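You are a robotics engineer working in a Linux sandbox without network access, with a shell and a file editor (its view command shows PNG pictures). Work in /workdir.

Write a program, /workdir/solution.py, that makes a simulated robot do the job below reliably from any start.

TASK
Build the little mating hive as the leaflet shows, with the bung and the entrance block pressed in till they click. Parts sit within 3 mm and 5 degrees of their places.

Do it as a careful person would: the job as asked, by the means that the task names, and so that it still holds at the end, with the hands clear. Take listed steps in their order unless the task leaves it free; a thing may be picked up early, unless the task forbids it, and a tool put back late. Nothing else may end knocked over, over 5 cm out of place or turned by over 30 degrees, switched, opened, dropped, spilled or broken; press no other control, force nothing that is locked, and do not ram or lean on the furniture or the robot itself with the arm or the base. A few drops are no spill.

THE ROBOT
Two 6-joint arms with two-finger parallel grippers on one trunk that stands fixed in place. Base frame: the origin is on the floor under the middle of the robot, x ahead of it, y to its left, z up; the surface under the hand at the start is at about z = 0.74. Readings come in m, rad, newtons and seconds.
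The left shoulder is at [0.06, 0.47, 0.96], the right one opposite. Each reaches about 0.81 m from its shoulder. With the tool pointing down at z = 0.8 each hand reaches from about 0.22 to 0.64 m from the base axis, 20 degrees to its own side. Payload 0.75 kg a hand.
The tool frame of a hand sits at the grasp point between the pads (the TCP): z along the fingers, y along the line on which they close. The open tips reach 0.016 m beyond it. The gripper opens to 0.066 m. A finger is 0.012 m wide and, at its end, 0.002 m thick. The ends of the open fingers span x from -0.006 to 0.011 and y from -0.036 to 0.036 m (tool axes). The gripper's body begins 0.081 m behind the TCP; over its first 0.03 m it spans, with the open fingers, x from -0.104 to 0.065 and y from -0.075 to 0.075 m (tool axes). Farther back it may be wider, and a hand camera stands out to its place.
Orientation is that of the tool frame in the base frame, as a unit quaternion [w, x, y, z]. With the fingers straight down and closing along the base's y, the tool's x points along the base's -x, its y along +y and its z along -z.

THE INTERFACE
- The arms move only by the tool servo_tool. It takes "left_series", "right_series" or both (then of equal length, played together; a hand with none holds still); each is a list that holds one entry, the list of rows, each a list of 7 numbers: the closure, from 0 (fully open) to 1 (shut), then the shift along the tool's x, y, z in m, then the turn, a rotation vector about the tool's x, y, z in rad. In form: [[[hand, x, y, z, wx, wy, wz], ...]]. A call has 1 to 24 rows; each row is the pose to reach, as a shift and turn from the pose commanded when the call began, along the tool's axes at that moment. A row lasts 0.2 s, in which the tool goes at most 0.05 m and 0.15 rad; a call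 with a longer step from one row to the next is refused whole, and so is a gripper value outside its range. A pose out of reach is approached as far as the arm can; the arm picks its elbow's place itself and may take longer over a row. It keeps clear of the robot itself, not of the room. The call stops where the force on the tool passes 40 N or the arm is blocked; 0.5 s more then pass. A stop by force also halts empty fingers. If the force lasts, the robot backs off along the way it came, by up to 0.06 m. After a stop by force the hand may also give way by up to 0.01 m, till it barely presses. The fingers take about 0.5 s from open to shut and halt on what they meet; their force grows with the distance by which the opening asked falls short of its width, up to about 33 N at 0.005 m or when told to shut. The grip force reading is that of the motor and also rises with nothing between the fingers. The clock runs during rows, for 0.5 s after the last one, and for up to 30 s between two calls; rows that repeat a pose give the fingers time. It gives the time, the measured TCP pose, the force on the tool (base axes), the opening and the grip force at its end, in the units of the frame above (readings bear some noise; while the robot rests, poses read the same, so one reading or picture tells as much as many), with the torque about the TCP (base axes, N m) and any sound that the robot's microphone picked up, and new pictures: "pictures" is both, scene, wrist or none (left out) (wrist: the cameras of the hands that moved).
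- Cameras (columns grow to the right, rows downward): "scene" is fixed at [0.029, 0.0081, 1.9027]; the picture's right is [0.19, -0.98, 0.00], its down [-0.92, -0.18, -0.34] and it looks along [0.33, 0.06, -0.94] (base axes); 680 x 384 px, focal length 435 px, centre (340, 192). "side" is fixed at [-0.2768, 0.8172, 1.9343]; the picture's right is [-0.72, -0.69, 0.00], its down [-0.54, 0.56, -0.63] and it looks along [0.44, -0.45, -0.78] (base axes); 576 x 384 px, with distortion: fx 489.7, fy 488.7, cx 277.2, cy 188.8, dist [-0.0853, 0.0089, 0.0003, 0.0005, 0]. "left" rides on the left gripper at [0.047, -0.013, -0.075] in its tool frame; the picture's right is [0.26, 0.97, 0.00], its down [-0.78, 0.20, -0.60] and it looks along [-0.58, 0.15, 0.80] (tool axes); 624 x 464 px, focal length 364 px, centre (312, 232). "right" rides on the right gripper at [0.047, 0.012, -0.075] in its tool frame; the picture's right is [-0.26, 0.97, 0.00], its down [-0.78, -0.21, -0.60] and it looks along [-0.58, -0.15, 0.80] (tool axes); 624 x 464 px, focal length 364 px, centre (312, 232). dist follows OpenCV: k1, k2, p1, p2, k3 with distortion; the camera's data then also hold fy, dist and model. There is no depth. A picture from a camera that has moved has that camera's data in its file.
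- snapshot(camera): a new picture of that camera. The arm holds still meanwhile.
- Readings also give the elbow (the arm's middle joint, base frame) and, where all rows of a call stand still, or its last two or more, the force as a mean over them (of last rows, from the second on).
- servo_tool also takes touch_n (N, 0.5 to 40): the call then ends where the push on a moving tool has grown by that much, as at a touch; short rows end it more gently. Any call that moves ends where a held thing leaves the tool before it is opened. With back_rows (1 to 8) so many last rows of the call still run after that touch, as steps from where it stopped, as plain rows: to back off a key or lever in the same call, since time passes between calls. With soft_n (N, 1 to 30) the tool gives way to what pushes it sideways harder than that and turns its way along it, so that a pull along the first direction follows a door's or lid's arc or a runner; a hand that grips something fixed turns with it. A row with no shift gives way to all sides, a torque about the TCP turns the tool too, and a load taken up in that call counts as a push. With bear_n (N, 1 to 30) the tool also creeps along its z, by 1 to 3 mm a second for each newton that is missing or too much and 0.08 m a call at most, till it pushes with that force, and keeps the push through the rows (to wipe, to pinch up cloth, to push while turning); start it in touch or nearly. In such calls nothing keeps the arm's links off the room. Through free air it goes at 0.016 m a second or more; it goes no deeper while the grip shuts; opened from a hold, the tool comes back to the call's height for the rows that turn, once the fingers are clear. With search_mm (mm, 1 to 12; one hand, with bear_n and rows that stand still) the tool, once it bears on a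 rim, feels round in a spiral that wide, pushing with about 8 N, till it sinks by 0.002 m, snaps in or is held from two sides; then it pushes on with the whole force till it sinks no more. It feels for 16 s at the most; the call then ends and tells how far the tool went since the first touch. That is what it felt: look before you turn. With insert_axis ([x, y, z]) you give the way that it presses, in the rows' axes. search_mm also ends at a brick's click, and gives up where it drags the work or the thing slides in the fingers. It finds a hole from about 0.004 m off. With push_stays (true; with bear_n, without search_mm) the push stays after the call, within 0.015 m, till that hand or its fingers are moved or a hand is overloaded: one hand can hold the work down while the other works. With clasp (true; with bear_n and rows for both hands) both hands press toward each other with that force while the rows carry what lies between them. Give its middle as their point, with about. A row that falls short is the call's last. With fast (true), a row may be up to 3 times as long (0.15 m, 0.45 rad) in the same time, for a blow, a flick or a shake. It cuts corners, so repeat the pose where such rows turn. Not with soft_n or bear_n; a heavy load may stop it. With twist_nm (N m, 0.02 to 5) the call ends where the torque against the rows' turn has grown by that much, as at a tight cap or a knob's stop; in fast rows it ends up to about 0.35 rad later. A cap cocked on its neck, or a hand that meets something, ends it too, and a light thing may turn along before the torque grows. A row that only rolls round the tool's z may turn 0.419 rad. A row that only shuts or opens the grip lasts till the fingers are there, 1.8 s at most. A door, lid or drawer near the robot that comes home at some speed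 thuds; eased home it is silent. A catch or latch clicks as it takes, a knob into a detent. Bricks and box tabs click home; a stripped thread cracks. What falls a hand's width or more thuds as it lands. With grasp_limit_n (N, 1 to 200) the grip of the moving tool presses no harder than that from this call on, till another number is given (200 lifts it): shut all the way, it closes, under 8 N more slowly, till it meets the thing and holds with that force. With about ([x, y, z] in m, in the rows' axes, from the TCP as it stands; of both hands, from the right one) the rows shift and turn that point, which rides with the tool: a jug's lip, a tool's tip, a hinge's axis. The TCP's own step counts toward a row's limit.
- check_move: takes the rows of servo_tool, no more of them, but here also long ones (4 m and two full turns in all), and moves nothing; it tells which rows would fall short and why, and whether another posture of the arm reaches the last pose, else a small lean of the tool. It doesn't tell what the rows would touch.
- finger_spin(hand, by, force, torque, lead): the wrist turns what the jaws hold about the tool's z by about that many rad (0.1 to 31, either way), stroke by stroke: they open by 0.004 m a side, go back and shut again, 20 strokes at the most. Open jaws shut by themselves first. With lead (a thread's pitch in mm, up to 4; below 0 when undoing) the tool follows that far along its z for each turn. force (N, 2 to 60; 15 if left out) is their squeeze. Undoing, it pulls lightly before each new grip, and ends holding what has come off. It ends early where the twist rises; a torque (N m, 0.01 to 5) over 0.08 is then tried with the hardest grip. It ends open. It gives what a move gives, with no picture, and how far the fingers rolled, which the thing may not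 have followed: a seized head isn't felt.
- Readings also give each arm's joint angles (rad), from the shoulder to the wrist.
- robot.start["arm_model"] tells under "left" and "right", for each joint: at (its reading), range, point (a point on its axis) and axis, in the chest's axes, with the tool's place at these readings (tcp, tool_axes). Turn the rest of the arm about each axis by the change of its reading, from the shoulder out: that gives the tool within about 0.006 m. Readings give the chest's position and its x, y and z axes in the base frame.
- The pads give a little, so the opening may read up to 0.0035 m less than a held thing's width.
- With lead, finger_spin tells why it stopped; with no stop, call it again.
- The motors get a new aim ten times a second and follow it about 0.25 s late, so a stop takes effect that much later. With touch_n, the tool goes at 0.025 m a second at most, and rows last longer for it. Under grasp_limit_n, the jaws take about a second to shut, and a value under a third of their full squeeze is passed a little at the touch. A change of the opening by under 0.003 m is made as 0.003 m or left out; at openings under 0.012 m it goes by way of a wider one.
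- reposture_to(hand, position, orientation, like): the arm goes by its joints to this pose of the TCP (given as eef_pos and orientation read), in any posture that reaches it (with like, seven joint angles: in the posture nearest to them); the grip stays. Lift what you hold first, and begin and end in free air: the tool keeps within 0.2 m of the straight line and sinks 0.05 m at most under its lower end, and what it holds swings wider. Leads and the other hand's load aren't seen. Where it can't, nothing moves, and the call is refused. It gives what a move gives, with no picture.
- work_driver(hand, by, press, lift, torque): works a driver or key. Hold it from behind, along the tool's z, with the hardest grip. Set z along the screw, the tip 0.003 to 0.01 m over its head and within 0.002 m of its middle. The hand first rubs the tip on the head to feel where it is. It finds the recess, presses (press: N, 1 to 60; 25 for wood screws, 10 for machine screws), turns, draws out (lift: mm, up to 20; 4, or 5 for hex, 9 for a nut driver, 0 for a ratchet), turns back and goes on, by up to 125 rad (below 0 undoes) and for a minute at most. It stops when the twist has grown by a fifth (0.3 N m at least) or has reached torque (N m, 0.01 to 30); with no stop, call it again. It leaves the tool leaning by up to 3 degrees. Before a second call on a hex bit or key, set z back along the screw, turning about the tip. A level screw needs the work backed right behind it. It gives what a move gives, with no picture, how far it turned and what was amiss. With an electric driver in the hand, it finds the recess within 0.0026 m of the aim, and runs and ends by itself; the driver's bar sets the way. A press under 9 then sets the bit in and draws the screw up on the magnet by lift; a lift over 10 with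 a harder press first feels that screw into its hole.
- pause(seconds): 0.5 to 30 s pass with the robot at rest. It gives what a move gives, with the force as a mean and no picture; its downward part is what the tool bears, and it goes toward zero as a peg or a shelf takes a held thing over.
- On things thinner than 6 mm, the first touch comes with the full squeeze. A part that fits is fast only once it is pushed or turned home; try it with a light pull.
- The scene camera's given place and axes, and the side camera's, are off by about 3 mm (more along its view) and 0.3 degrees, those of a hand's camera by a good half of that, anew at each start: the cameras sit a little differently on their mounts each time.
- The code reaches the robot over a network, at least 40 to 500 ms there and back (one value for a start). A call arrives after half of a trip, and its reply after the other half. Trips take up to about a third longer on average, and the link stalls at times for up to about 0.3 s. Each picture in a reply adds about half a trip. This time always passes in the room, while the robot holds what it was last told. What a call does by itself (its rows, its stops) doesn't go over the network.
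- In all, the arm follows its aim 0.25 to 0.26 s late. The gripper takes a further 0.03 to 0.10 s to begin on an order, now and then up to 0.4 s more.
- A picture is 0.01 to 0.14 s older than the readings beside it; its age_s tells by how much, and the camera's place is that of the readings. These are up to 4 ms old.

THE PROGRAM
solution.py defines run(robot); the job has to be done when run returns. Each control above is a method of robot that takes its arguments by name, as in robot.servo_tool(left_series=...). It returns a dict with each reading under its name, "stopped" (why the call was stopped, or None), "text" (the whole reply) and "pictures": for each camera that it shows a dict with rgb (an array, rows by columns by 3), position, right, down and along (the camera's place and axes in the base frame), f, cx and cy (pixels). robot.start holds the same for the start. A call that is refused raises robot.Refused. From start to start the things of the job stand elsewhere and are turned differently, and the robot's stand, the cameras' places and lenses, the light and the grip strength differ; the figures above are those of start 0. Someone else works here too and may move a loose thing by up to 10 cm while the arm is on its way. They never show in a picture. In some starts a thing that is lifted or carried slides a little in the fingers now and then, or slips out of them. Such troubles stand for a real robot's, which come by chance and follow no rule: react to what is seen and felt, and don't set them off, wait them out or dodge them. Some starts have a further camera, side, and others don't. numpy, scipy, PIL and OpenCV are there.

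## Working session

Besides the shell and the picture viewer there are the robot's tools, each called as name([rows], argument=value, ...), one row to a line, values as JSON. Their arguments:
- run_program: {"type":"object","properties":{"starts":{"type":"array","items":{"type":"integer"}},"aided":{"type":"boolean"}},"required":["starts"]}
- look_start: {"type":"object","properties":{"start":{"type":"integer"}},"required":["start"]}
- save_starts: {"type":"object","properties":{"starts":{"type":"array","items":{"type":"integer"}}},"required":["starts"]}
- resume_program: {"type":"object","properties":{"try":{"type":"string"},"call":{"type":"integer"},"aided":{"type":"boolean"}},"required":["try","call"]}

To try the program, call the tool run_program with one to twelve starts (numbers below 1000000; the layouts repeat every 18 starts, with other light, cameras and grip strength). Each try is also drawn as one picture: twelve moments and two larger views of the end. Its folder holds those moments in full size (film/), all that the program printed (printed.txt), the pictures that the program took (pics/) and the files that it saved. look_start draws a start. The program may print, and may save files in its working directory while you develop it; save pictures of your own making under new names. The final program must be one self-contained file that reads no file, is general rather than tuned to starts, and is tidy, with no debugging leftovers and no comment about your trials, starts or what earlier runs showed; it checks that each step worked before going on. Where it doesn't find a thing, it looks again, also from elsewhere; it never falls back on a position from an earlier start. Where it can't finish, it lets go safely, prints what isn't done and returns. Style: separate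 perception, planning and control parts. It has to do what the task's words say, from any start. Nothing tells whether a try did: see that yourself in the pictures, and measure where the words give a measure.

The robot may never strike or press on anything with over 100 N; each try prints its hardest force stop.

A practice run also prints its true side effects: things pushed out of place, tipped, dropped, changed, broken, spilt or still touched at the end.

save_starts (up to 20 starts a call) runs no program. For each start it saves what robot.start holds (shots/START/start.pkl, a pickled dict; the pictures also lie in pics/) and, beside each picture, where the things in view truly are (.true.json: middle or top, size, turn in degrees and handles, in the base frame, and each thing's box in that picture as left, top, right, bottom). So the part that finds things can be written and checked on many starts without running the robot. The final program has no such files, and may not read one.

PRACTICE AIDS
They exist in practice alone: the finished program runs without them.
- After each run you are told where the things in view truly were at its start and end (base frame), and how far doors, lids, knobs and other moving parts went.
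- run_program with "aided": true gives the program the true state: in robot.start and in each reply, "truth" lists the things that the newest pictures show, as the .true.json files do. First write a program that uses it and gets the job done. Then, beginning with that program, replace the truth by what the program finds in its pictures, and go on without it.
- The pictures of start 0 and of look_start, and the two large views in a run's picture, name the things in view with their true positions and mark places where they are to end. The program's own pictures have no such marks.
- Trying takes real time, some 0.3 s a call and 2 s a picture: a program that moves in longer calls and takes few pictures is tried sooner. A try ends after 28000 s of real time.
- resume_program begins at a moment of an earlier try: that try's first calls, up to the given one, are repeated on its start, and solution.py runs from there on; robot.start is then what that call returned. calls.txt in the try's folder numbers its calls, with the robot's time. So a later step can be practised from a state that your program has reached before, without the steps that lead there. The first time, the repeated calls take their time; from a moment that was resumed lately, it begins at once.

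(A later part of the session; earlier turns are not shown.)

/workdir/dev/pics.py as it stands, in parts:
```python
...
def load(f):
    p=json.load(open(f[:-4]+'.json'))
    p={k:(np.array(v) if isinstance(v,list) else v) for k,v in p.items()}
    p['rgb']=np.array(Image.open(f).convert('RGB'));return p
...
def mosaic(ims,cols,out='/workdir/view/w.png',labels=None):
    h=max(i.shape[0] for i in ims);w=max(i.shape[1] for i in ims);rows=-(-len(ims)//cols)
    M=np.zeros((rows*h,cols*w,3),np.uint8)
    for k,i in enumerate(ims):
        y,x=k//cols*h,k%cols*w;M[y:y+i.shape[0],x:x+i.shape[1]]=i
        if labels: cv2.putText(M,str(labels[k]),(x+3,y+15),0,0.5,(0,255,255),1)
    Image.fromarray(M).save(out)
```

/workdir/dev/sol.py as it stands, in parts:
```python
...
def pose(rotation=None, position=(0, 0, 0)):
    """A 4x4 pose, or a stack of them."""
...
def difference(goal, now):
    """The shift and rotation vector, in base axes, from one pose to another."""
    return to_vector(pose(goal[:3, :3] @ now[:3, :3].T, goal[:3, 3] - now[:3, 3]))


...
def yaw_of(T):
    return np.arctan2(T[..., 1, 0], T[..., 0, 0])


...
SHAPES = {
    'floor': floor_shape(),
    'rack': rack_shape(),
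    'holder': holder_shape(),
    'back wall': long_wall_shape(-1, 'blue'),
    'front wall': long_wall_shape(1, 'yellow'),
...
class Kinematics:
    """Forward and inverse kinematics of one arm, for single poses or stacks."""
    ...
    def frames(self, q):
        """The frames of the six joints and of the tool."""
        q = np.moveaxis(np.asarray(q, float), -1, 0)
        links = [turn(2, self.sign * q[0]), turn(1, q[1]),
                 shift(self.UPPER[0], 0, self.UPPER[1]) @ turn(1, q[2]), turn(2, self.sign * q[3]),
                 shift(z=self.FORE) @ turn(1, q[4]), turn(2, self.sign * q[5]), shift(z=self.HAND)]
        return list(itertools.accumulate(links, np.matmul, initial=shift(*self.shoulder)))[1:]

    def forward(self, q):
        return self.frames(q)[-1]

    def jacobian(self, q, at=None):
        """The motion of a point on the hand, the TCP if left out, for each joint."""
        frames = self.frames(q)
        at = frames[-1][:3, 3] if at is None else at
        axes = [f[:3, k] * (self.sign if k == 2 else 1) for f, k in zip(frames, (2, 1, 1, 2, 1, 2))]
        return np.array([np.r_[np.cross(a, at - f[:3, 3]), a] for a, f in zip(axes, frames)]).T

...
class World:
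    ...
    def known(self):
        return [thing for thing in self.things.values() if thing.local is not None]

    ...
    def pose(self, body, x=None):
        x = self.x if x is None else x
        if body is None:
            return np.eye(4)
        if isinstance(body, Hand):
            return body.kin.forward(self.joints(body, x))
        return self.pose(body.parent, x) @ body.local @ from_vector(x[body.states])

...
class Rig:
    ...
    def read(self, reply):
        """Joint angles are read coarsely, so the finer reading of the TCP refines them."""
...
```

```bash
cd /workdir; cat dev/hooks.py dev/s1.py dev/mk.sh dev/build.sh dev/pics.py dev/viz.py; ls runs/011_start12 runs/011_start12/*/ | head -120
```

```text
# ---------------------------------------------------------------- dev hooks
import sys, types, pickle, io, base64, traceback, time, zlib
np.set_printoptions(suppress=True, linewidth=200, precision=1)
_m = types.ModuleType('sol'); sys.modules['sol'] = _m
for _k, _v in list(globals().items()):
    if isinstance(_v, type) and _v.__module__ == World.__module__ and _k != 'World': _v.__module__ = 'sol'; setattr(_m, _k, _v)
World.__module__ = 'sol'; _m.World = World
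D = types.SimpleNamespace(n=0, t=0, log=open('log.txt', 'w'), rec=[], job=None, truth={}, depth=0, fits=0, draw='fail')
def log(*a): print('%d %.0fs' % (D.n, D.t), ' ' * D.depth, *a, file=D.log, flush=True)
class Spy:
    def __init__(s, robot): s.r = robot; s.start = robot.start; s.Refused = robot.Refused
    def __getattr__(s, name):
        def call(**k):
            D.n += 1
            r = getattr(s.r, name)(**k); D.t = r.get('time', D.t)
            for t in r.get('truth') or []: D.truth[t['name'] + (str(round(t['centre'][1], 1)) if 'white end' in t['name'] or 'comb frame' in t['name'] else '')] = t
            if name != 'snapshot':
                rec = {a: b for a, b in r.items() if a not in ('pictures', 'truth', 'text')}; rec['n'] = D.n; rec['opts'] = {a: b for a, b in k.items() if 'series' not in a}
                rec['moved'] = [h for h in HANDS if h + '_series' in k]; D.rec.append(rec)
                extra = [l for l in r['text'].split('\n') if not l.startswith(('time', 'left_', 'right_', 'chest', 'truth'))]
                if r['stopped'] or any(w in r['text'] for w in ('click', 'thud', 'sound', 'crack', 'heard')): log('!!', r['stopped'], extra)
            return r
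        return call
_play = Rig.play
def play(s, aims, **o):
    try: _play(s, aims, **o)
    finally:
        for h, a in s.arms.items(): D.rec[-1][h + '_aim'] = a.aim.copy(); D.rec[-1][h + '_q'] = a.hand.q.copy(); D.rec[-1][h + '_side'] = a.side.copy(); D.rec[-1][h + '_lag'] = a.lag.copy()
Rig.play = play
def overlay(w, pic, things):
    im = np.clip(pic.rgb * 1.2, 0, 255).astype('u1'); C = w.camera(pic)
    for t in things:
        m, h, o = w.outline(t, pic, w.x)
        for a, b in zip(pic.project(C, m - h * .6)[0], pic.project(C, m + h * .6)[0]): cv2.line(im, tuple((a * 16).astype(int)), tuple((b * 16).astype(int)), (0, 255, 255), 1, cv2.LINE_AA, 4)
    return im[..., ::-1]
_picture = Rig.picture
def picture(s, camera, data=None):
    p = _picture(s, camera, data); p.n = D.n; return p
Rig.picture = picture
_fit = World.fit
def fit(w, things, pictures):
    m = _fit(w, things, pictures)
    log('fit' if m else 'FAIL', things[0].name, [p.n for p in pictures], w.report)
    for p in pictures:
        if m or getattr(p, 'drawn', 0) == 0:
            p.drawn = 1; cv2.imwrite('o%04d.jpg' % p.n, overlay(w, p, w.known()), [1, 85])
            if not m: open('w%04d.pkl' % p.n, 'wb').write(dumps(w))
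    return m
World.fit = fit
def traced(cls, *names):
    for name in names:
        def wrap_(f, name=name):
            def g(s, *a, **k):
                log(name, *[getattr(x, 'name', None) or x.hand.name for x in a if isinstance(x, (Thing, Arm))], *[x for x in a if isinstance(x, str)]); D.depth += 1
                try: return f(s, *a, **k)
                except Trouble as e: log('TROUBLE in', name, e); raise
                finally: D.depth -= 1
            return g
        if hasattr(cls, name): setattr(cls, name, wrap_(getattr(cls, name)))
traced(Handling, 'pick', 'set_down', 'pass_on', 'let_go'); traced(Job, 'park_part', 'drag', 'build', 'recover'); traced(Lookout, 'locate', 'overview')
_close = Handling.close_on
def close_on(s, arm, thing, grip, *a):
    log('close err', to_vector(inverse(grip @ PAD) @ s.world.relative(arm.hand, thing) @ PAD) * 1e3, 'lean %.0f' % np.degrees(np.arccos(-grip[2, 2])), 'q', (arm.q * 100).round().astype(int))
    try: _close(s, arm, thing, grip, *a)
    finally: log('width %.1f' % (arm.hand.opening * 1e3))
Handling.close_on = close_on
_held = Handling.check_held
def check_held(s, thing, pictures):
    a = s.world.relative(thing, thing.parent); _held(s, thing, pictures); b = s.world.relative(thing, thing.parent)
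    log('held moved', to_vector(inverse(PAD) @ b @ inverse(a) @ PAD) * 1e3, 'w %.1f' % (thing.parent.opening * 1e3))
Handling.check_held = check_held
_look = Fitting.look
def look(s, *a, **k):
    r = _look(s, *a, **k); log('offset', s.offset() * 1e3, '+-', (s.world.spread(s.thing, s.floor, s.foot) * 1e3).round(2).tolist()); return r
Fitting.look = look
class Pk(pickle.Pickler):
    def persistent_id(s, o):
        if isinstance(o, Spy): return 'robot'
        if isinstance(o, Shape): return next(k for k, v in SHAPES.items() if v is o)
def dumps(o): b = io.BytesIO(); Pk(b).dump(o); return zlib.compress(b.getvalue())
def loads(b, robot=None):
    u = pickle.Unpickler(io.BytesIO(zlib.decompress(b))); u.persistent_load = lambda k: robot if k == 'robot' else SHAPES[k]; return u.load()
def checkpoint(tag, *extra):
    open('ck%04d.pkl' % D.n, 'wb').write(dumps((D.n, D.job, tag, extra))); log('CHECKPOINT', tag)
    pickle.dump(D.rec, open('rec.pkl', 'wb'))
RESUME = None
def run(robot):
    spy = Spy(robot); tag, extra = None, ()
    if RESUME: D.n, D.job, tag, extra = loads(base64.b64decode(RESUME), spy); D.job.rig.read(robot.start)
    else: D.job = Job(spy)
    try: script(D.job, tag, *extra)
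    except Exception: log(traceback.format_exc()); print(D.n, traceback.format_exc()[-500:]); checkpoint('crash')
    pickle.dump(D.rec, open('rec.pkl', 'wb'))
STOP='block'
def script(job, tag):
    if tag is None:
        job.lookout.first_survey(); checkpoint('survey'); tag='survey'
    if tag=='survey':
        job.bring_floor(); tag='back wall'
    names=list(PLACES)
    for name in names[names.index(tag):]:
        checkpoint(name)
        if name==STOP: break
        job.build(name)
#!/bin/bash
# usage: dev/mk.sh script.py [runs/X/ckNNNN.pkl]
cd /workdir; dev/build.sh dev/hooks.py dev/$1
if [ -n "$2" ]; then echo "RESUME = '$(base64 -w0 $2)'" >> solution.py; fi
python -m py_compile solution.py
#!/bin/bash
# usage: dev/build.sh [extra dev files...]  -> solution.py ; dev/sol.py is always the bare program
cd /workdir; cat dev/src/*.py > dev/sol.py; cat dev/sol.py "$@" > solution.py
import json,glob,numpy as np,cv2,os
from PIL import Image
def load(f):
    p=json.load(open(f[:-4]+'.json'))
    p={k:(np.array(v) if isinstance(v,list) else v) for k,v in p.items()}
    p['rgb']=np.array(Image.open(f).convert('RGB'));return p
def run(n,s=None): return glob.glob(f'/workdir/runs/{n:03d}_' + ('*' if s is None else f'start{s}'))[0]
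def mosaic(ims,cols,out='/workdir/view/w.png',labels=None):
    h=max(i.shape[0] for i in ims);w=max(i.shape[1] for i in ims);rows=-(-len(ims)//cols)
    M=np.zeros((rows*h,cols*w,3),np.uint8)
    for k,i in enumerate(ims):
        y,x=k//cols*h,k%cols*w;M[y:y+i.shape[0],x:x+i.shape[1]]=i
        if labels: cv2.putText(M,str(labels[k]),(x+3,y+15),0,0.5,(0,255,255),1)
    Image.fromarray(M).save(out)
from sol import *
from pics import load,run as rundir,mosaic
import glob,pickle,os
np.set_printoptions(suppress=True,linewidth=200,precision=1)
def draw(w,pic,things=None,scale=1,gain=1.3):
    im=np.clip(cv2.resize(pic.rgb,None,fx=scale,fy=scale,interpolation=cv2.INTER_CUBIC)*gain,0,255).astype('u1');C=w.camera(pic)
    for t in things or w.known():
        m,h,o=w.outline(t,pic,w.x)
        for a,b in zip(pic.project(C,m-h*.7)[0],pic.project(C,m+h*.7)[0]): cv2.line(im,tuple((((a+.5)*scale-.5)*16).astype(int)),tuple((((b+.5)*scale-.5)*16).astype(int)),(0,255,255),1,cv2.LINE_AA,4)
    return im
def readq(kin,o,h):
    q=np.array(o[h+'_joint angles'])[[0,1,3,4,5,6]];T=pose(Rotation.from_quat(o[h+'_orientation'],scalar_first=True).as_matrix(),o[h+'_eef_pos'])
    W=np.repeat([1/.0001,1/.0006],3);A=np.vstack([kin.jacobian(q)*W[:,None],np.eye(6)/.0005])
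    return q+np.linalg.lstsq(A,np.r_[W*difference(T,kin.forward(q)),np.zeros(6)],rcond=None)[0]
runs/011_start12:
calls.txt
ck0005.pkl
ck0045.pkl
film
film.png
log.txt
o0008.jpg
o0010.jpg
o0012.jpg
o0022.jpg
o0026.jpg
o0034.jpg
o0038.jpg
o0044.jpg
pics
printed.txt
rec.pkl
solution.py
w0008.pkl

runs/011_start12/film/:
00_0s.png
01_16s.png
02_17s.png
03_38s.png
04_45s.png
05_57s.png
06_64s.png
07_74s.png
08_80s.png
09_95s.png
10_105s.png
11_115s.png

runs/011_start12/pics/:
000_left.json
000_left.png
000_right.json
000_right.png
000_scene.json
000_scene.png
000_side.json
000_side.png
007_scene.json
007_scene.png
011_left.json
011_left.png
014_left.json
014_left.png
017_left.json
017_left.png
029_left.json
029_left.png
036_left.json
036_left.png
046_left.json
046_left.png
052_left.json
052_left.png
059_left.json
059_left.png
```

```bash
cd /workdir; cut -c1-200 runs/011_start12/calls.txt; cat runs/011_start12/printed.txt | tail -20; cd dev; python -c "
from pics import *
import glob
r='/workdir/runs/011_start12'
fs=sorted(glob.glob(r+'/o*.jpg'))
mosaic([np.array(Image.open(f)) for f in fs],3,labels=[f[-8:] for f in fs])
"
```

```text
1 4.4 s servo_tool
2 8.7 s servo_tool
3 12.5 s servo_tool
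4 16.4 s servo_tool
5 16.7 s snapshot
6 29.5 s servo_tool
7 32.7 s servo_tool
8 33.0 s snapshot
9 38.4 s servo_tool
10 38.8 s snapshot
11 44.6 s servo_tool
12 45.0 s snapshot
13 46.7 s servo_tool
14 47.7 s servo_tool
15 48.8 s servo_tool
16 50.6 s servo_tool
17 51.7 s servo_tool
18 52.8 s servo_tool
19 54.8 s servo_tool
20 56.6 s servo_tool
21 57.6 s servo_tool
22 58.0 s snapshot
23 63.8 s servo_tool
24 69.0 s servo_tool
25 74.3 s servo_tool
26 74.6 s snapshot
27 76.2 s servo_tool
28 77.7 s servo_tool
29 78.8 s servo_tool
30 80.2 s servo_tool
31 81.8 s servo_tool
32 86.2 s servo_tool
33 89.8 s servo_tool
34 90.1 s snapshot
35 95.3 s servo_tool
36 100.0 s servo_tool
37 104.6 s servo_tool
38 104.9 s snapshot
39 106.4 s servo_tool
40 108.1 s servo_tool
41 109.5 s servo_tool
42 111.2 s servo_tool
43 112.2 s servo_tool
44 112.6 s snapshot
45 115.1 s servo_tool
45 ^^^^^^^^^^^^^^^^^^^^^^^^^^^^^^^^^^^^^^^^^^^^^^^^^^^^^^^^^^^^^^
  File "solution.py", line 1305, in follow
    self.rig.play({self: aims + aims[-1:] * rest})
    ~~~~~~~~~~~~~^^^^^^^^^^^^^^^^^^^^^^^^^^^^^^^^^
  File "solution.py", line 1801, in play
    try: _play(s, aims, **o)
         ~~~~~^^^^^^^^^^^^^^
  File "solution.py", line 1393, in play
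    raise Stopped(reply['stopped'])
sol.Stopped: stopped in row 5 (left hand): the held thing left the tool; the commanded pose is now the measured one
```

View /workdir/view/w.png

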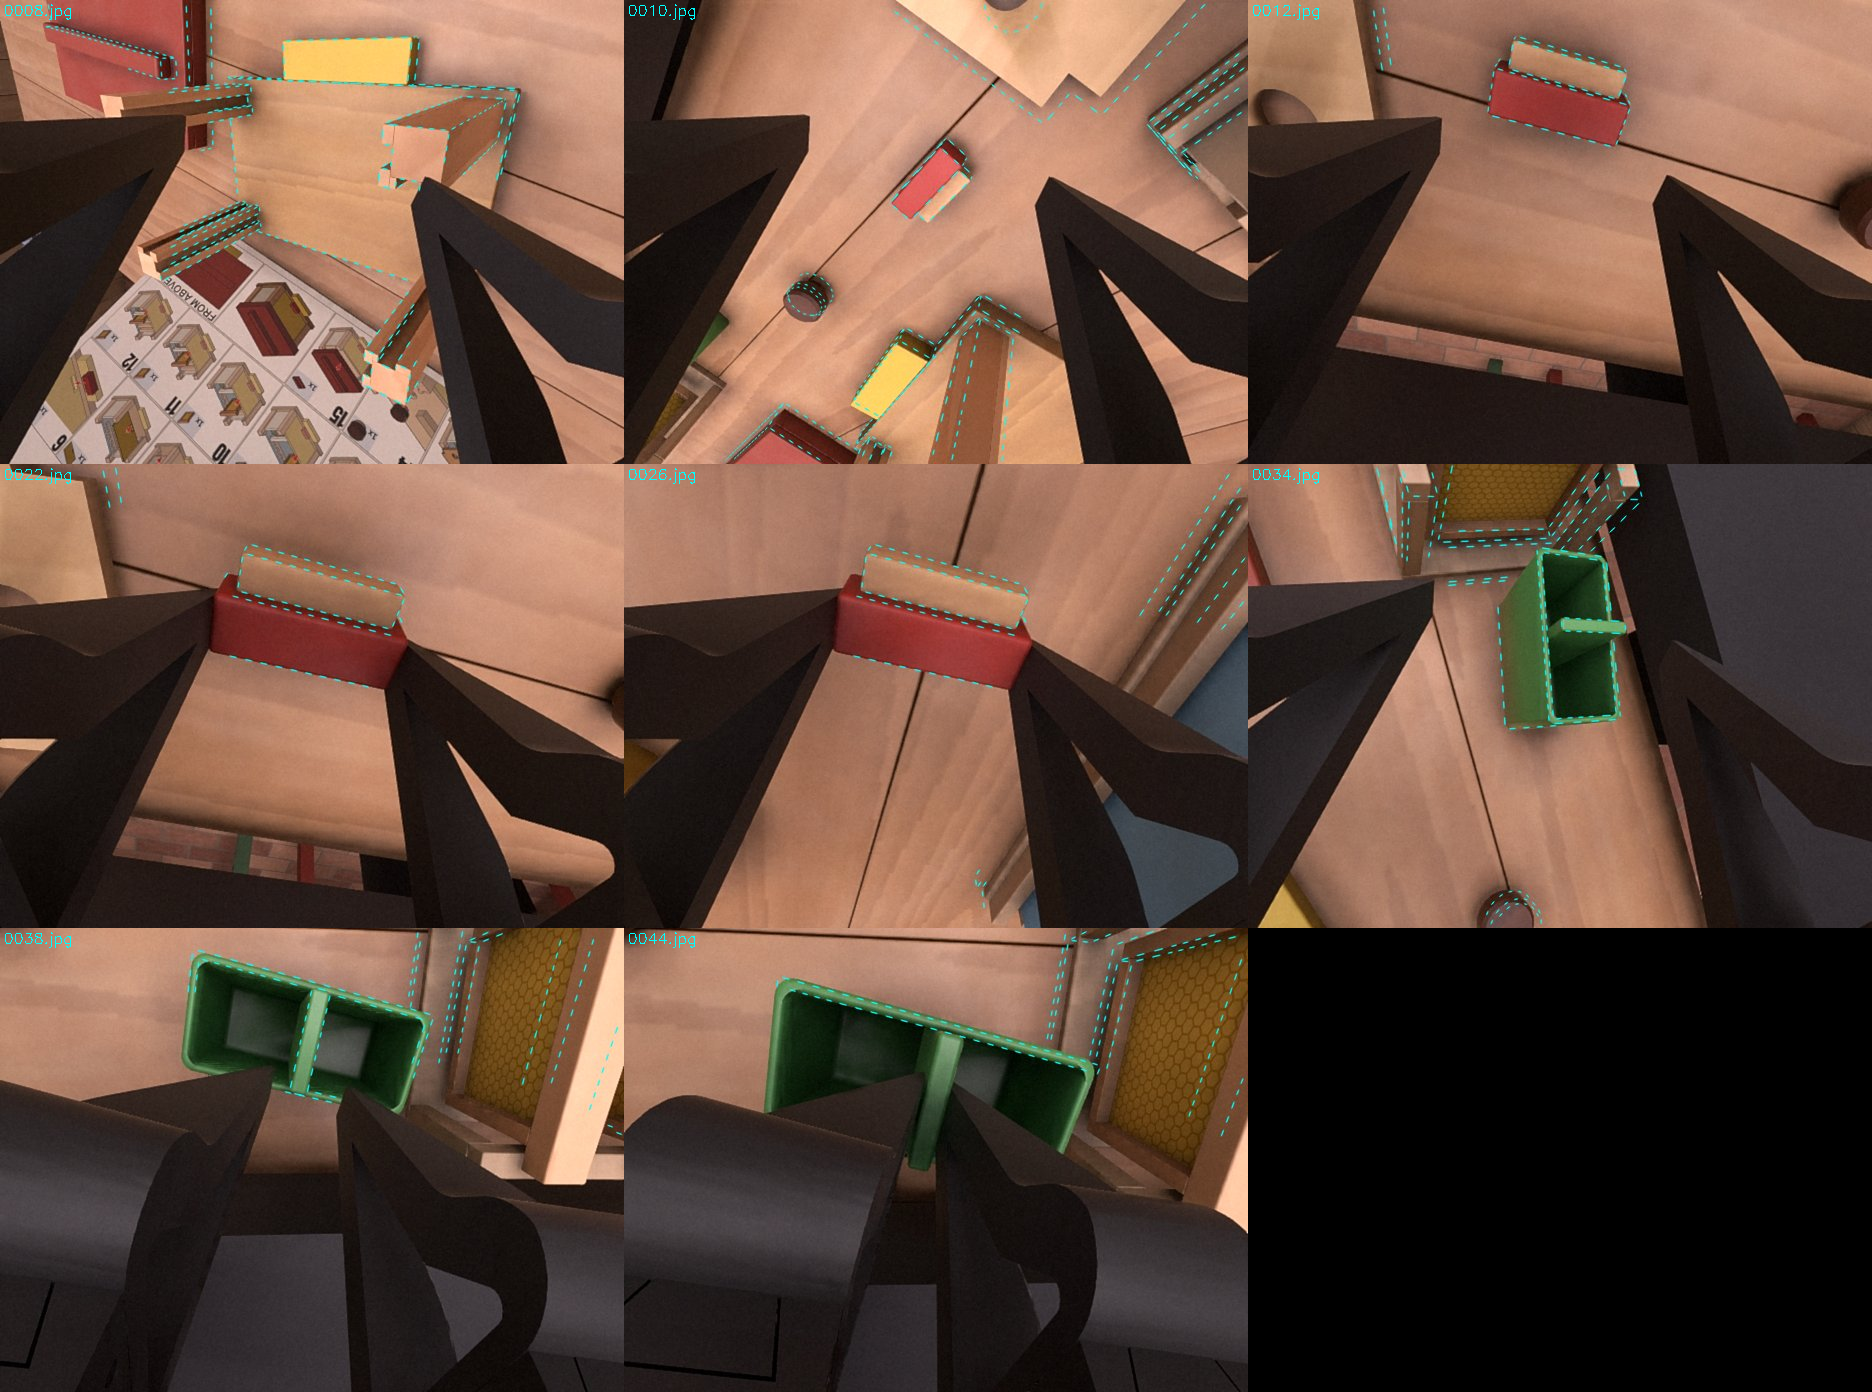

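View /workdir/runs/011_start12/film.png

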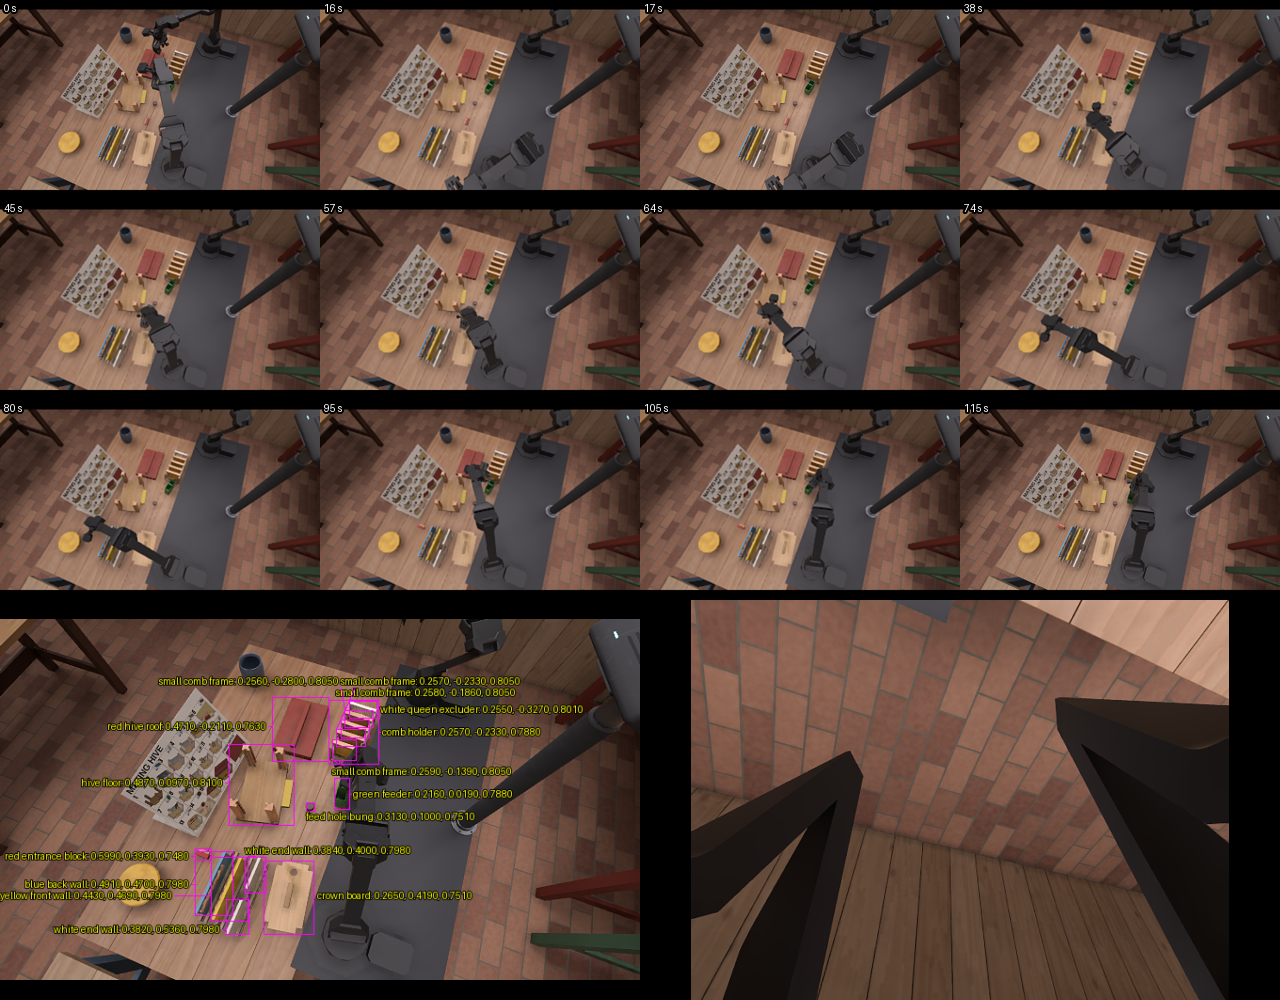

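```bash
cd /workdir/dev; cat > an5.py <<'E'
from viz import *
import sys,zlib,io
def loads(f):
    import sol
    u = pickle.Unpickler(io.BytesIO(zlib.decompress(open(f,'rb').read()))); u.persistent_load = lambda k: None if k == 'robot' else SHAPES[k]; return u.load()
if __name__=='__main__':
    r=rundir(int(sys.argv[1]),sys.argv[2]); rec=pickle.load(open(r+'/rec.pkl','rb'))
    a,b=int(sys.argv[3]),int(sys.argv[4])
    for c in rec:
        if a<=c['n']<=b:
            for h in c['moved'] or ['left']:
                k=Kinematics(h)
                e=difference(k.forward(c[h+'_aim']),k.forward(c[h+'_q']))*1e3 if h+'_aim' in c else None
                print(c['n'],h[0],'%.1f'%c['time'],np.array(c[h+'_eef_pos'])*1e3,'F',np.array(c[h+'_ft_force']),'w %.1f %.0f'%(c[h+'_width']*1e3,c[h+'_finger_force']),'aim-q',None if e is None else ((c[h+'_aim']-c[h+'_q'])*1e3).round().astype(int),c.get(h+'_side',np.zeros(1)).astype(int),c['opts'] or '',c['stopped'] or '')
E
python an5.py 11 12 1 45
python - <<'E'
import sys; sys.path.insert(0,'/workdir/dev')
from an5 import *
n,job,tag,extra=loads('/workdir/runs/011_start12/ck0045.pkl')
w=job.world
for t in w.known(): print(t.name, w.pose(t)[:3,3]*1e3, np.degrees(yaw_of(w.pose(t))))
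print(w.front_edge,w.left_edge)
E
```

```text
1 l 4.4 [ 357.7  475.  1084.6] F [14.2 -1.2  6.9] w 65.9 0 aim-q None [0]  
2 l 8.7 [ 173.7  616.3 1036. ] F [7.8 7.1 5.7] w 65.9 0 aim-q [ 13 -14  16  -8 -22  14] [-1 -1  1 -1 -1 -1]  
3 r 12.5 [ 358.1 -510.3 1048. ] F [13.5 -1.4  4.2] w 65.9 0 aim-q None [0]  
4 r 16.4 [ 177.3 -615.3 1037.9] F [ 5.3 -7.   1.7] w 65.9 0 aim-q [ -5 -21  26  -5 -20  -2] [-1 -1  1  0  1 -1]  
6 l 29.5 [ 396.9  448.7 1001.2] F [-12.1  -0.7  -2.5] w 65.9 0 aim-q None [0]  
7 l 32.7 [410.4 186.7 947.7] F [-12.1   7.3   0.9] w 65.9 0 aim-q [  9  18  -9  12 -24  -6] [ 1  1 -1  1 -1 -1]  
9 l 38.4 [308.8 300.1 858.1] F [11.4 -5.6 -5.6] w 65.9 0 aim-q [ -1 -18   7  -4 -12  -4] [ 1 -1  1 -1  1 -1]  
11 l 44.6 [308.2 244.  806.6] F [ 1.  -2.3  6.1] w 62.0 0 aim-q [  2  23   2  -5 -21   5] [ 1  1  1 -1 -1 -1]  
13 l 46.7 [308.2 244.3 789.3] F [-2.7  2.7  6.7] w 62.0 0 aim-q [ -2  21   1  -5 -24   5] [-1  1  1  1 -1 -1]  
14 l 47.7 [313.4 242.  791. ] F [-0.7 -1.2 -8.9] w 62.0 0 aim-q [  2 -15 -13 -13 -13  14] [-1 -1 -1 -1 -1  1]  
15 l 48.8 [310.2 245.1 790.4] F [ 9.3 -9.  -9.7] w 62.0 0 aim-q [  5 -12  -1  -8  -8  12] [ 1 -1  1 -1  1  1]  
16 l 50.6 [308.4 243.  759.4] F [ 1.1 -1.   6.3] w 62.0 0 aim-q [-1 23 -5  0 -7 -4] [ 1  1  1  1 -1 -1]  
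17 l 51.7 [309.9 242.  760. ] F [-8.3  7.8  4.2] w 62.0 0 aim-q [ -7  20 -13   0  -4  -6] [-1  1 -1  1  1 -1]  
18 l 52.8 [310.2 244.  759.4] F [ 9.6 -8.2 -9.2] w 62.0 0 aim-q [ -2 -17  -1  -7  -9   8] [-1 -1  1  1 -1 -1]  
19 l 54.8 [309.6 244.5 759.1] F [ 7.  -7.2 -3.2] w 46.8 33 aim-q [  0 -15  -5 -13  -4  16] [-1 -1  1  1 -1 -1] {'grasp_limit_n': 200} 
20 l 56.6 [312.2 244.8 783.3] F [ -2.1  -0.3 -10.9] w 46.8 33 aim-q [  0 -18  -9  -7  -4   8] [-1 -1 -1 -1  1  1]  
21 l 57.6 [312.3 246.3 788.9] F [ -1.8   0.  -10.3] w 46.8 33 aim-q [  2 -18 -12  -8  -4  14] [-1 -1 -1 -1  1  1]  
23 l 63.8 [389.9 283.9 880. ] F [-13.    6.6  -0.5] w 46.8 33 aim-q None [0]  
24 l 69.0 [489.2 352.4 933.6] F [-16.8   3.5  -2.7] w 46.8 33 aim-q None [0]  
25 l 74.3 [597.1 403.  788.6] F [-20.6   2.7   3.4] w 46.8 32 aim-q [  3   1   5  -9 -26   4] [-1  1 -1  1 -1  1]  
27 l 76.2 [597.1 401.3 767.5] F [3.8 0.1 4.9] w 46.8 33 aim-q [  3   5   9 -10 -20   3] [ 1  1  1 -1 -1 -1]  
28 l 77.7 [598.2 400.1 759.4] F [-21.2   3.    8.5] w 46.8 33 aim-q [ -4  13 -11  -5 -11   3] [-1  1 -1  1 -1  1]  
29 l 78.8 [598.4 400.1 759.4] F [19.5 -3.2  3.1] w 46.8 33 aim-q [  2 -12   2  -9 -13   6] [0 0 0 0 0 0]  
30 l 80.2 [597.6 399.8 757.8] F [12.8 -0.9 -0.9] w 59.7 0 aim-q [  2 -12  -6 -11  -4   5] [0 0 0 0 0 0]  
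31 l 81.8 [593.4 401.4 800.6] F [-0.4 -0.3 -9. ] w 59.7 0 aim-q [  2 -39 -12 -12  -7  11] [-1 -1 -1  0  1  0]  
32 l 86.2 [489.  230.1 951.1] F [-15.8   7.3  -2.4] w 65.9 0 aim-q None [0]  
33 l 89.8 [299.2 -27.5 892.5] F [ 3.  -1.   5.7] w 65.9 0 aim-q [  3  17 -10   3  -2  -3] [ 1  1  1  1 -1 -1]  
35 l 95.3 [270.6 -30.4 933.2] F [ 2.  -1.7  4.4] w 19.9 0 aim-q None [0]  
36 l 100.0 [248.2 -32.4 890.6] F [ 1.8 -3.2  5.6] w 19.9 0 aim-q None [0]  
37 l 104.6 [231.3 -47.6 879.3] F [ 1.5 -4.2  5.3] w 19.9 0 aim-q [  2   8   4  -1 -11   0] [ 1  1  1 -1 -1 -1]  
39 l 106.4 [235.8 -48.9 868.9] F [ 0.9 -3.2  5.5] w 19.9 0 aim-q [-3  9  4  2 -7  2] [-1  1  1 -1 -1  1]  
40 l 108.1 [243.  -49.9 839.7] F [ 0.1 -3.   5.2] w 19.9 0 aim-q [ -3  10   3  -1 -10   0] [-1  1  1 -1 -1 -1]  
41 l 109.5 [243.5 -49.7 839. ] F [ 1.4 -7.6  8.7] w 5.1 33 aim-q [-2 10  1 -1 -7  0] [-1  1  1 -1 -1 -1] {'grasp_limit_n': 200} 
42 l 111.2 [242.4 -45.7 856.8] F [ 0.2 -0.5 -9.2] w 5.1 33 aim-q [ -2 -34 -17   0  -4   5] [-1 -1 -1  1  1 -1]  
43 l 112.2 [242.4 -45.1 860.7] F [ -0.7  -0.4 -10.1] w 5.1 33 aim-q [ -2 -32 -21   2   3   2] [-1 -1 -1  1  1 -1]  
45 l 115.1 [226.4  -5.5 877.8] F [ 2.1 -7.5  1.4] w 0.0 26 aim-q [0 0 0 0 0 0] [ 1 -1  1 -1 -1  1]  stopped in row 5 (left hand): the held thing left the tool; the commanded pose is now the measured one
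floor [508.1 107.2 740.1] -75.01650842021856
rack [446. 470. 740.] -89.4610778443111
holder [ 266. -226.  740.] -91.16883116883106
back wall [502.  470.5 748. ] -89.46107784431105
left wall [389.4 537.5 748. ] -89.46107784431108
right wall [390.6 401.5 748. ] -89.46107784431106
front wall [446. 470. 748.] -89.46107784431112
block [600.5 397.8 740. ] -179.83853115606388
feeder [241.2  -2.  778.7] 0.21722671755390435
excluder [ 264.1 -320.   850. ] -91.16883116883128
frame 1 [ 265. -273.  850.] -91.16883116883103
frame 2 [ 266. -226.  850.] -91.16883116883102
frame 3 [ 267. -179.  850.] -91.16883116883106
frame 4 [ 267.9 -132.   850. ] -91.16883116883106
crown [275. 416. 740.] -80.42553191489326
bung [317. 107. 740.] 120.00000000000007
roof [ 476. -205.  740.] 95.05617977528127
0.19650603844569864 0.6166906344585594
```

```bash
cd /workdir/dev; cat > an6.py <<'E'
from viz import *
import sys
np.set_printoptions(precision=2)
r=rundir(int(sys.argv[1]),sys.argv[2]); rec=pickle.load(open(r+'/rec.pkl','rb'))
for c in rec:
    h='left'
    if h+'_aim' in c and h in c['moved']:
        k=Kinematics(h); q=c[h+'_q']
        tau=-k.jacobian(q).T@np.r_[c[h+'_ft_force'],c[h+'_wrist_torque']]
        print('%3d'%c['n'],' '.join('%4d %6.2f |'%(a*1e3,t) for a,t in zip(c[h+'_aim']-q,tau)),(q*100).round())
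E
python an6.py 11 12
```

```text
  2   13  -0.31 |  -14  -0.00 |   16   3.61 |   -8  -0.35 |  -22   1.84 |   14  -0.03 | [-92. -61. 219.   0. 152.  -2.]
  7    8  -1.09 |   18  -0.04 |   -8  -4.07 |   12   0.81 |  -23  -2.91 |   -5   0.05 | [ 45.  23. 176.  65. 103.  -1.]
  9    0   0.58 |  -17  -0.29 |    6   3.94 |   -3  -0.07 |  -11   2.80 |   -3  -0.02 | [ 50.  16. 212.  18. 105. -80.]
 11    2  -0.36 |   22   2.07 |    1   1.85 |   -4  -0.02 |  -21   0.13 |    4   0.03 | [  76.   28.  215.   -4.   72. -240.]
 13   -1   0.02 |   20   1.30 |    0  -0.73 |   -4   0.09 |  -24  -1.07 |    5   0.05 | [  75.   32.  215.   -3.   67. -240.]
 14    1  -0.38 |  -14  -3.16 |  -13  -1.73 |  -13  -0.27 |  -13  -0.14 |   13  -0.08 | [  75.   32.  215.   -4.   65. -241.]
 15    4  -0.18 |  -12  -0.75 |    0   4.16 |   -7   0.04 |   -7   2.90 |   12   0.01 | [  75.   32.  216.   -4.   66. -240.]
 16   -1   0.04 |   22   2.08 |   -5   1.36 |    0  -0.02 |   -7  -0.03 |   -4  -0.03 | [  75.   41.  217.   -4.   56. -240.]
 17   -6   0.04 |   19  -0.52 |  -13  -4.12 |    0   0.01 |   -4  -1.94 |   -5   0.01 | [  75.   41.  215.   -4.   58. -240.]
 18   -1   0.19 |  -17  -0.82 |    0   3.95 |   -6  -0.00 |   -8   2.26 |    7  -0.07 | [  75.   41.  216.   -3.   57. -242.]
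 19    0  -0.23 |  -15   0.78 |   -5   3.86 |  -13  -0.01 |   -4   1.85 |   16   0.01 | [  74.   41.  216.   -3.   57. -242.]
 20    0  -0.53 |  -18  -3.66 |   -9  -2.31 |   -7  -0.23 |   -4  -0.01 |    7  -0.03 | [  74.   34.  215.   -3.   64. -242.]
 21    1  -0.41 |  -17  -3.40 |  -12  -2.19 |   -8  -0.15 |   -4   0.04 |   14   0.00 | [  74.   33.  215.   -3.   66. -242.]
 25    3   0.07 |    0  -2.04 |    4  -6.00 |   -8  -0.08 |  -25  -4.47 |    4   0.01 | [ 13.  87. 110.  -2. 118. 165.]
 27    2   0.33 |    4   3.06 |    8   2.26 |  -10   0.07 |  -20   0.44 |    3  -0.01 | [ 14.  89. 114.  -4. 110. 164.]
 28   -3   0.05 |   13   0.07 |  -10  -5.20 |   -5   0.11 |  -11  -4.49 |    2   0.09 | [ 14.  91. 114.  -3. 107. 165.]
 29    2  -0.38 |  -12   5.03 |    1   6.91 |   -8   0.06 |  -12   3.34 |    6   0.04 | [ 14.  91. 115.  -3. 107. 165.]
 30    2   0.36 |  -11   1.79 |   -6   3.80 |  -10   0.28 |   -4   2.23 |    5   0.06 | [ 14.  91. 115.  -3. 106. 165.]
 31    2  -0.23 |  -39  -4.62 |  -12  -2.33 |  -12  -0.01 |   -6   0.19 |   11   0.03 | [ 14.  82. 116.  -2. 115. 164.]
 33    2   0.97 |   16   3.02 |  -10   2.17 |    2  -0.61 |   -1   0.09 |   -3   0.04 | [ 86.  70. 128.  88. 120. 161.]
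 37    1   0.21 |    7   2.90 |    4   2.54 |    0   0.34 |  -10   0.59 |    0  -0.06 | [ 136.   67.  121.  -32.  116. -196.]
 39   -3   0.01 |    8   2.98 |    4   2.33 |    2   0.33 |   -7   0.42 |    1  -0.02 | [ 135.   69.  121.  -32.  114. -194.]
 40   -3  -0.36 |   10   2.89 |    3   2.14 |   -1   0.15 |   -9   0.34 |    0  -0.05 | [ 133.   74.  122.  -33.  108. -195.]
 41   -2  -0.48 |   10   5.33 |    0   4.60 |   -1   0.31 |   -7   1.28 |    0  -0.10 | [ 133.   74.  122.  -33.  108. -195.]
 42   -2  -0.08 |  -33  -4.65 |  -17  -2.34 |    0  -0.39 |   -3   0.28 |    5   0.01 | [ 133.   71.  120.  -31.  114. -197.]
 43   -2  -0.54 |  -32  -5.19 |  -20  -2.73 |    1  -0.59 |    2   0.21 |    1   0.03 | [ 133.   70.  120.  -31.  115. -198.]
 45    0  -0.13 |    0   1.04 |    0   2.47 |    0   0.23 |    0   1.22 |    0  -0.02 | [ 136.   56.  141.  -35.  113. -171.]
```

```bash
cd /workdir/dev; cat > an6.py <<'E'
from viz import *
import sys
np.set_printoptions(precision=2)
r=rundir(int(sys.argv[1]),sys.argv[2]); rec=pickle.load(open(r+'/rec.pkl','rb'))
for c in rec:
    h='left'
    if h+'_aim' in c and h in c['moved']:
        k=Kinematics(h); q=c[h+'_q']; W=k.frames(q)[4][:3,3]
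        tau=-k.jacobian(q,W).T@np.r_[c[h+'_ft_force'],c[h+'_wrist_torque']]
        print('%3d'%c['n'],' '.join('%4d %6.2f |'%(a*1e3,t) for a,t in zip(c[h+'_aim']-q,tau)),c[h+'_wrist_torque'],(q*100).round())
E
python an6.py 11 12; sed -n 1,60p an3.py
```

```text
  2   13  -0.30 |  -14  -2.11 |   16   1.49 |   -8   0.02 |  -22  -0.27 |   14  -0.03 | [-0.2, 0.18, 0.03] [-92. -61. 219.   0. 152.  -2.]
  7    8   0.32 |   18   2.26 |   -8  -1.76 |   12   0.11 |  -23  -0.33 |   -5   0.05 | [0.13, 0.23, -0.22] [ 45.  23. 176.  65. 103.  -1.]
  9    0   0.21 |  -17  -2.95 |    6   1.28 |   -3  -0.03 |  -11   0.10 |   -3  -0.02 | [-0.05, -0.08, 0.04] [ 50.  16. 212.  18. 105. -80.]
 11    2  -0.35 |   22   1.61 |    1   1.39 |   -4   0.08 |  -21  -0.33 |    4   0.03 | [0.3, 0.17, -0.02] [  76.   28.  215.   -4.   72. -240.]
 13   -1   0.01 |   20   2.07 |    0   0.04 |   -4   0.07 |  -24  -0.30 |    5   0.05 | [0.25, 0.17, -0.04] [  75.   32.  215.   -3.   67. -240.]
 14    1  -0.38 |  -14  -3.19 |  -13  -1.77 |  -13  -0.08 |  -13  -0.18 |   13  -0.08 | [0.1, 0.15, 0.08] [  75.   32.  215.   -4.   65. -241.]
 15    4  -0.11 |  -12  -3.33 |    0   1.58 |   -7   0.05 |   -7   0.32 |   12   0.01 | [-0.18, -0.27, -0.02] [  75.   32.  216.   -4.   66. -240.]
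 16   -1   0.05 |   22   1.78 |   -5   1.06 |    0  -0.05 |   -7  -0.33 |   -4  -0.03 | [0.21, 0.26, 0.04] [  75.   41.  217.   -4.   56. -240.]
 17   -6  -0.01 |   19   1.75 |  -13  -1.84 |    0   0.04 |   -4   0.33 |   -5   0.01 | [-0.2, -0.27, -0.02] [  75.   41.  215.   -4.   58. -240.]
 18   -1   0.23 |  -17  -3.34 |    0   1.43 |   -6  -0.08 |   -8  -0.26 |    7  -0.07 | [0.15, 0.21, 0.07] [  75.   41.  216.   -3.   57. -242.]
 19    0  -0.20 |  -15  -1.22 |   -5   1.86 |  -13   0.03 |   -4  -0.15 |   16   0.01 | [0.14, 0.08, -0.01] [  74.   41.  216.   -3.   57. -242.]
 20    0  -0.53 |  -18  -3.38 |   -9  -2.03 |   -7  -0.00 |   -4   0.26 |    7  -0.03 | [-0.16, -0.21, 0.02] [  74.   34.  215.   -3.   64. -242.]
 21    1  -0.42 |  -17  -3.13 |  -12  -1.92 |   -8   0.03 |   -4   0.30 |   14   0.00 | [-0.18, -0.24, -0.01] [  74.   33.  215.   -3.   66. -242.]
 25    3  -0.01 |    0   2.12 |    4  -1.85 |   -8  -0.06 |  -25  -0.31 |    4   0.01 | [-0.02, 0.32, 0.0] [ 13.  87. 110.  -2. 118. 165.]
 27    2   0.36 |    4   2.31 |    8   1.51 |  -10  -0.08 |  -20  -0.31 |    3  -0.01 | [-0.04, 0.32, 0.02] [ 14.  89. 114.  -4. 110. 164.]
 28   -3  -0.06 |   13   4.32 |  -10  -0.95 |   -5   0.11 |  -11  -0.24 |    2   0.09 | [0.12, 0.23, -0.08] [ 14.  91. 114.  -3. 107. 165.]
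 29    2  -0.28 |  -12   1.07 |    1   2.95 |   -8   0.08 |  -12  -0.62 |    6   0.04 | [0.17, 0.6, -0.02] [ 14.  91. 115.  -3. 107. 165.]
 30    2   0.42 |  -11  -0.77 |   -6   1.25 |  -10   0.10 |   -4  -0.31 |    5   0.06 | [0.13, 0.3, -0.05] [ 14.  91. 115.  -3. 106. 165.]
 31    2  -0.23 |  -39  -4.52 |  -12  -2.24 |  -12   0.09 |   -6   0.28 |   11   0.03 | [0.04, -0.29, -0.04] [ 14.  82. 116.  -2. 115. 164.]
 33    2   0.55 |   16   2.54 |  -10   1.69 |    2   0.10 |   -1  -0.33 |   -3   0.04 | [0.15, 0.14, -0.28] [ 86.  70. 128.  88. 120. 161.]
 37    1   0.45 |    7   1.93 |    4   1.58 |    0  -0.12 |  -10  -0.36 |    0  -0.06 | [0.31, 0.15, 0.15] [ 136.   67.  121.  -32.  116. -196.]
 39   -3   0.20 |    8   2.22 |    4   1.57 |    2  -0.07 |   -7  -0.33 |    1  -0.02 | [0.3, 0.1, 0.11] [ 135.   69.  121.  -32.  114. -194.]
 40   -3  -0.18 |   10   2.20 |    3   1.46 |   -1  -0.09 |   -9  -0.34 |    0  -0.05 | [0.3, 0.11, 0.14] [ 133.   74.  122.  -33.  108. -195.]
 41   -2  -0.03 |   10   3.65 |    0   2.92 |   -1  -0.24 |   -7  -0.39 |    0  -0.10 | [0.32, 0.26, 0.19] [ 133.   74.  122.  -33.  108. -195.]
 42   -2  -0.05 |  -33  -4.56 |  -17  -2.25 |    0   0.07 |   -3   0.31 |    5   0.01 | [-0.28, -0.11, -0.09] [ 133.   71.  120.  -31.  114. -197.]
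 43   -2  -0.51 |  -32  -5.02 |  -20  -2.56 |    1   0.07 |    2   0.29 |    1   0.03 | [-0.26, -0.1, -0.11] [ 133.   70.  120.  -31.  115. -198.]
 45    0   0.35 |    0  -0.45 |    0   0.98 |    0  -0.12 |    0  -0.31 |    0  -0.02 | [0.28, 0.14, 0.12] [ 136.   56.  141.  -35.  113. -171.]
import sys; sys.path.insert(0,'dev')
from pics import *
from core import *
from kin import *
import pickle
np.set_printoptions(suppress=True,linewidth=180,precision=3)
def q2R(q): return Rot.from_quat(list(q[1:])+[q[0]]).as_matrix()
for n,s in((5,12),(6,12),(6,1),(7,12),(8,12)):
  LOG=[l for l in pickle.load(open(run(n,s)+'/log.pkl','rb')) if isinstance(l,dict)];st=pickle.load(open(f'shots/{s}/start.pkl','rb'))
  for h in('left','right'):
    K=Kin(st,h);E=[];TA=[]
    for l in LOG:
        if l['h']!=h or l['o']['stopped']: continue
        o=l['o'];q=np.array(o[h+'_joint angles'])[K.use];T,J,_,_=K.fk(q,True)
        qc,ok=K.ik(l['cmd'],q);qr,ok2=K.ik(pose(q2R(o[h+'_orientation']),o[h+'_eef_pos']),q)
        if not ok or q[2]<0.7: continue
        E.append(qc-qr);TA.append(J.T@np.r_[o[h+'_ft_force'],o[h+'_wrist_torque']])
    if len(E)<10: continue
    E=np.array(E);TA=np.array(TA);print(n,s,h,len(E))
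    for j in range(6):
        a,b=np.polyfit(E[:,j],TA[:,j],1);print('   j',j,'kp %.1f b %.2f'%(-a,b),'res %.2f'%np.std(TA[:,j]-a*E[:,j]-b),'std e %.4f tau %.2f'%(E[:,j].std(),TA[:,j].std()),'e pct',np.percentile(E[:,j],[5,25,50,75,95])*1e3)
```

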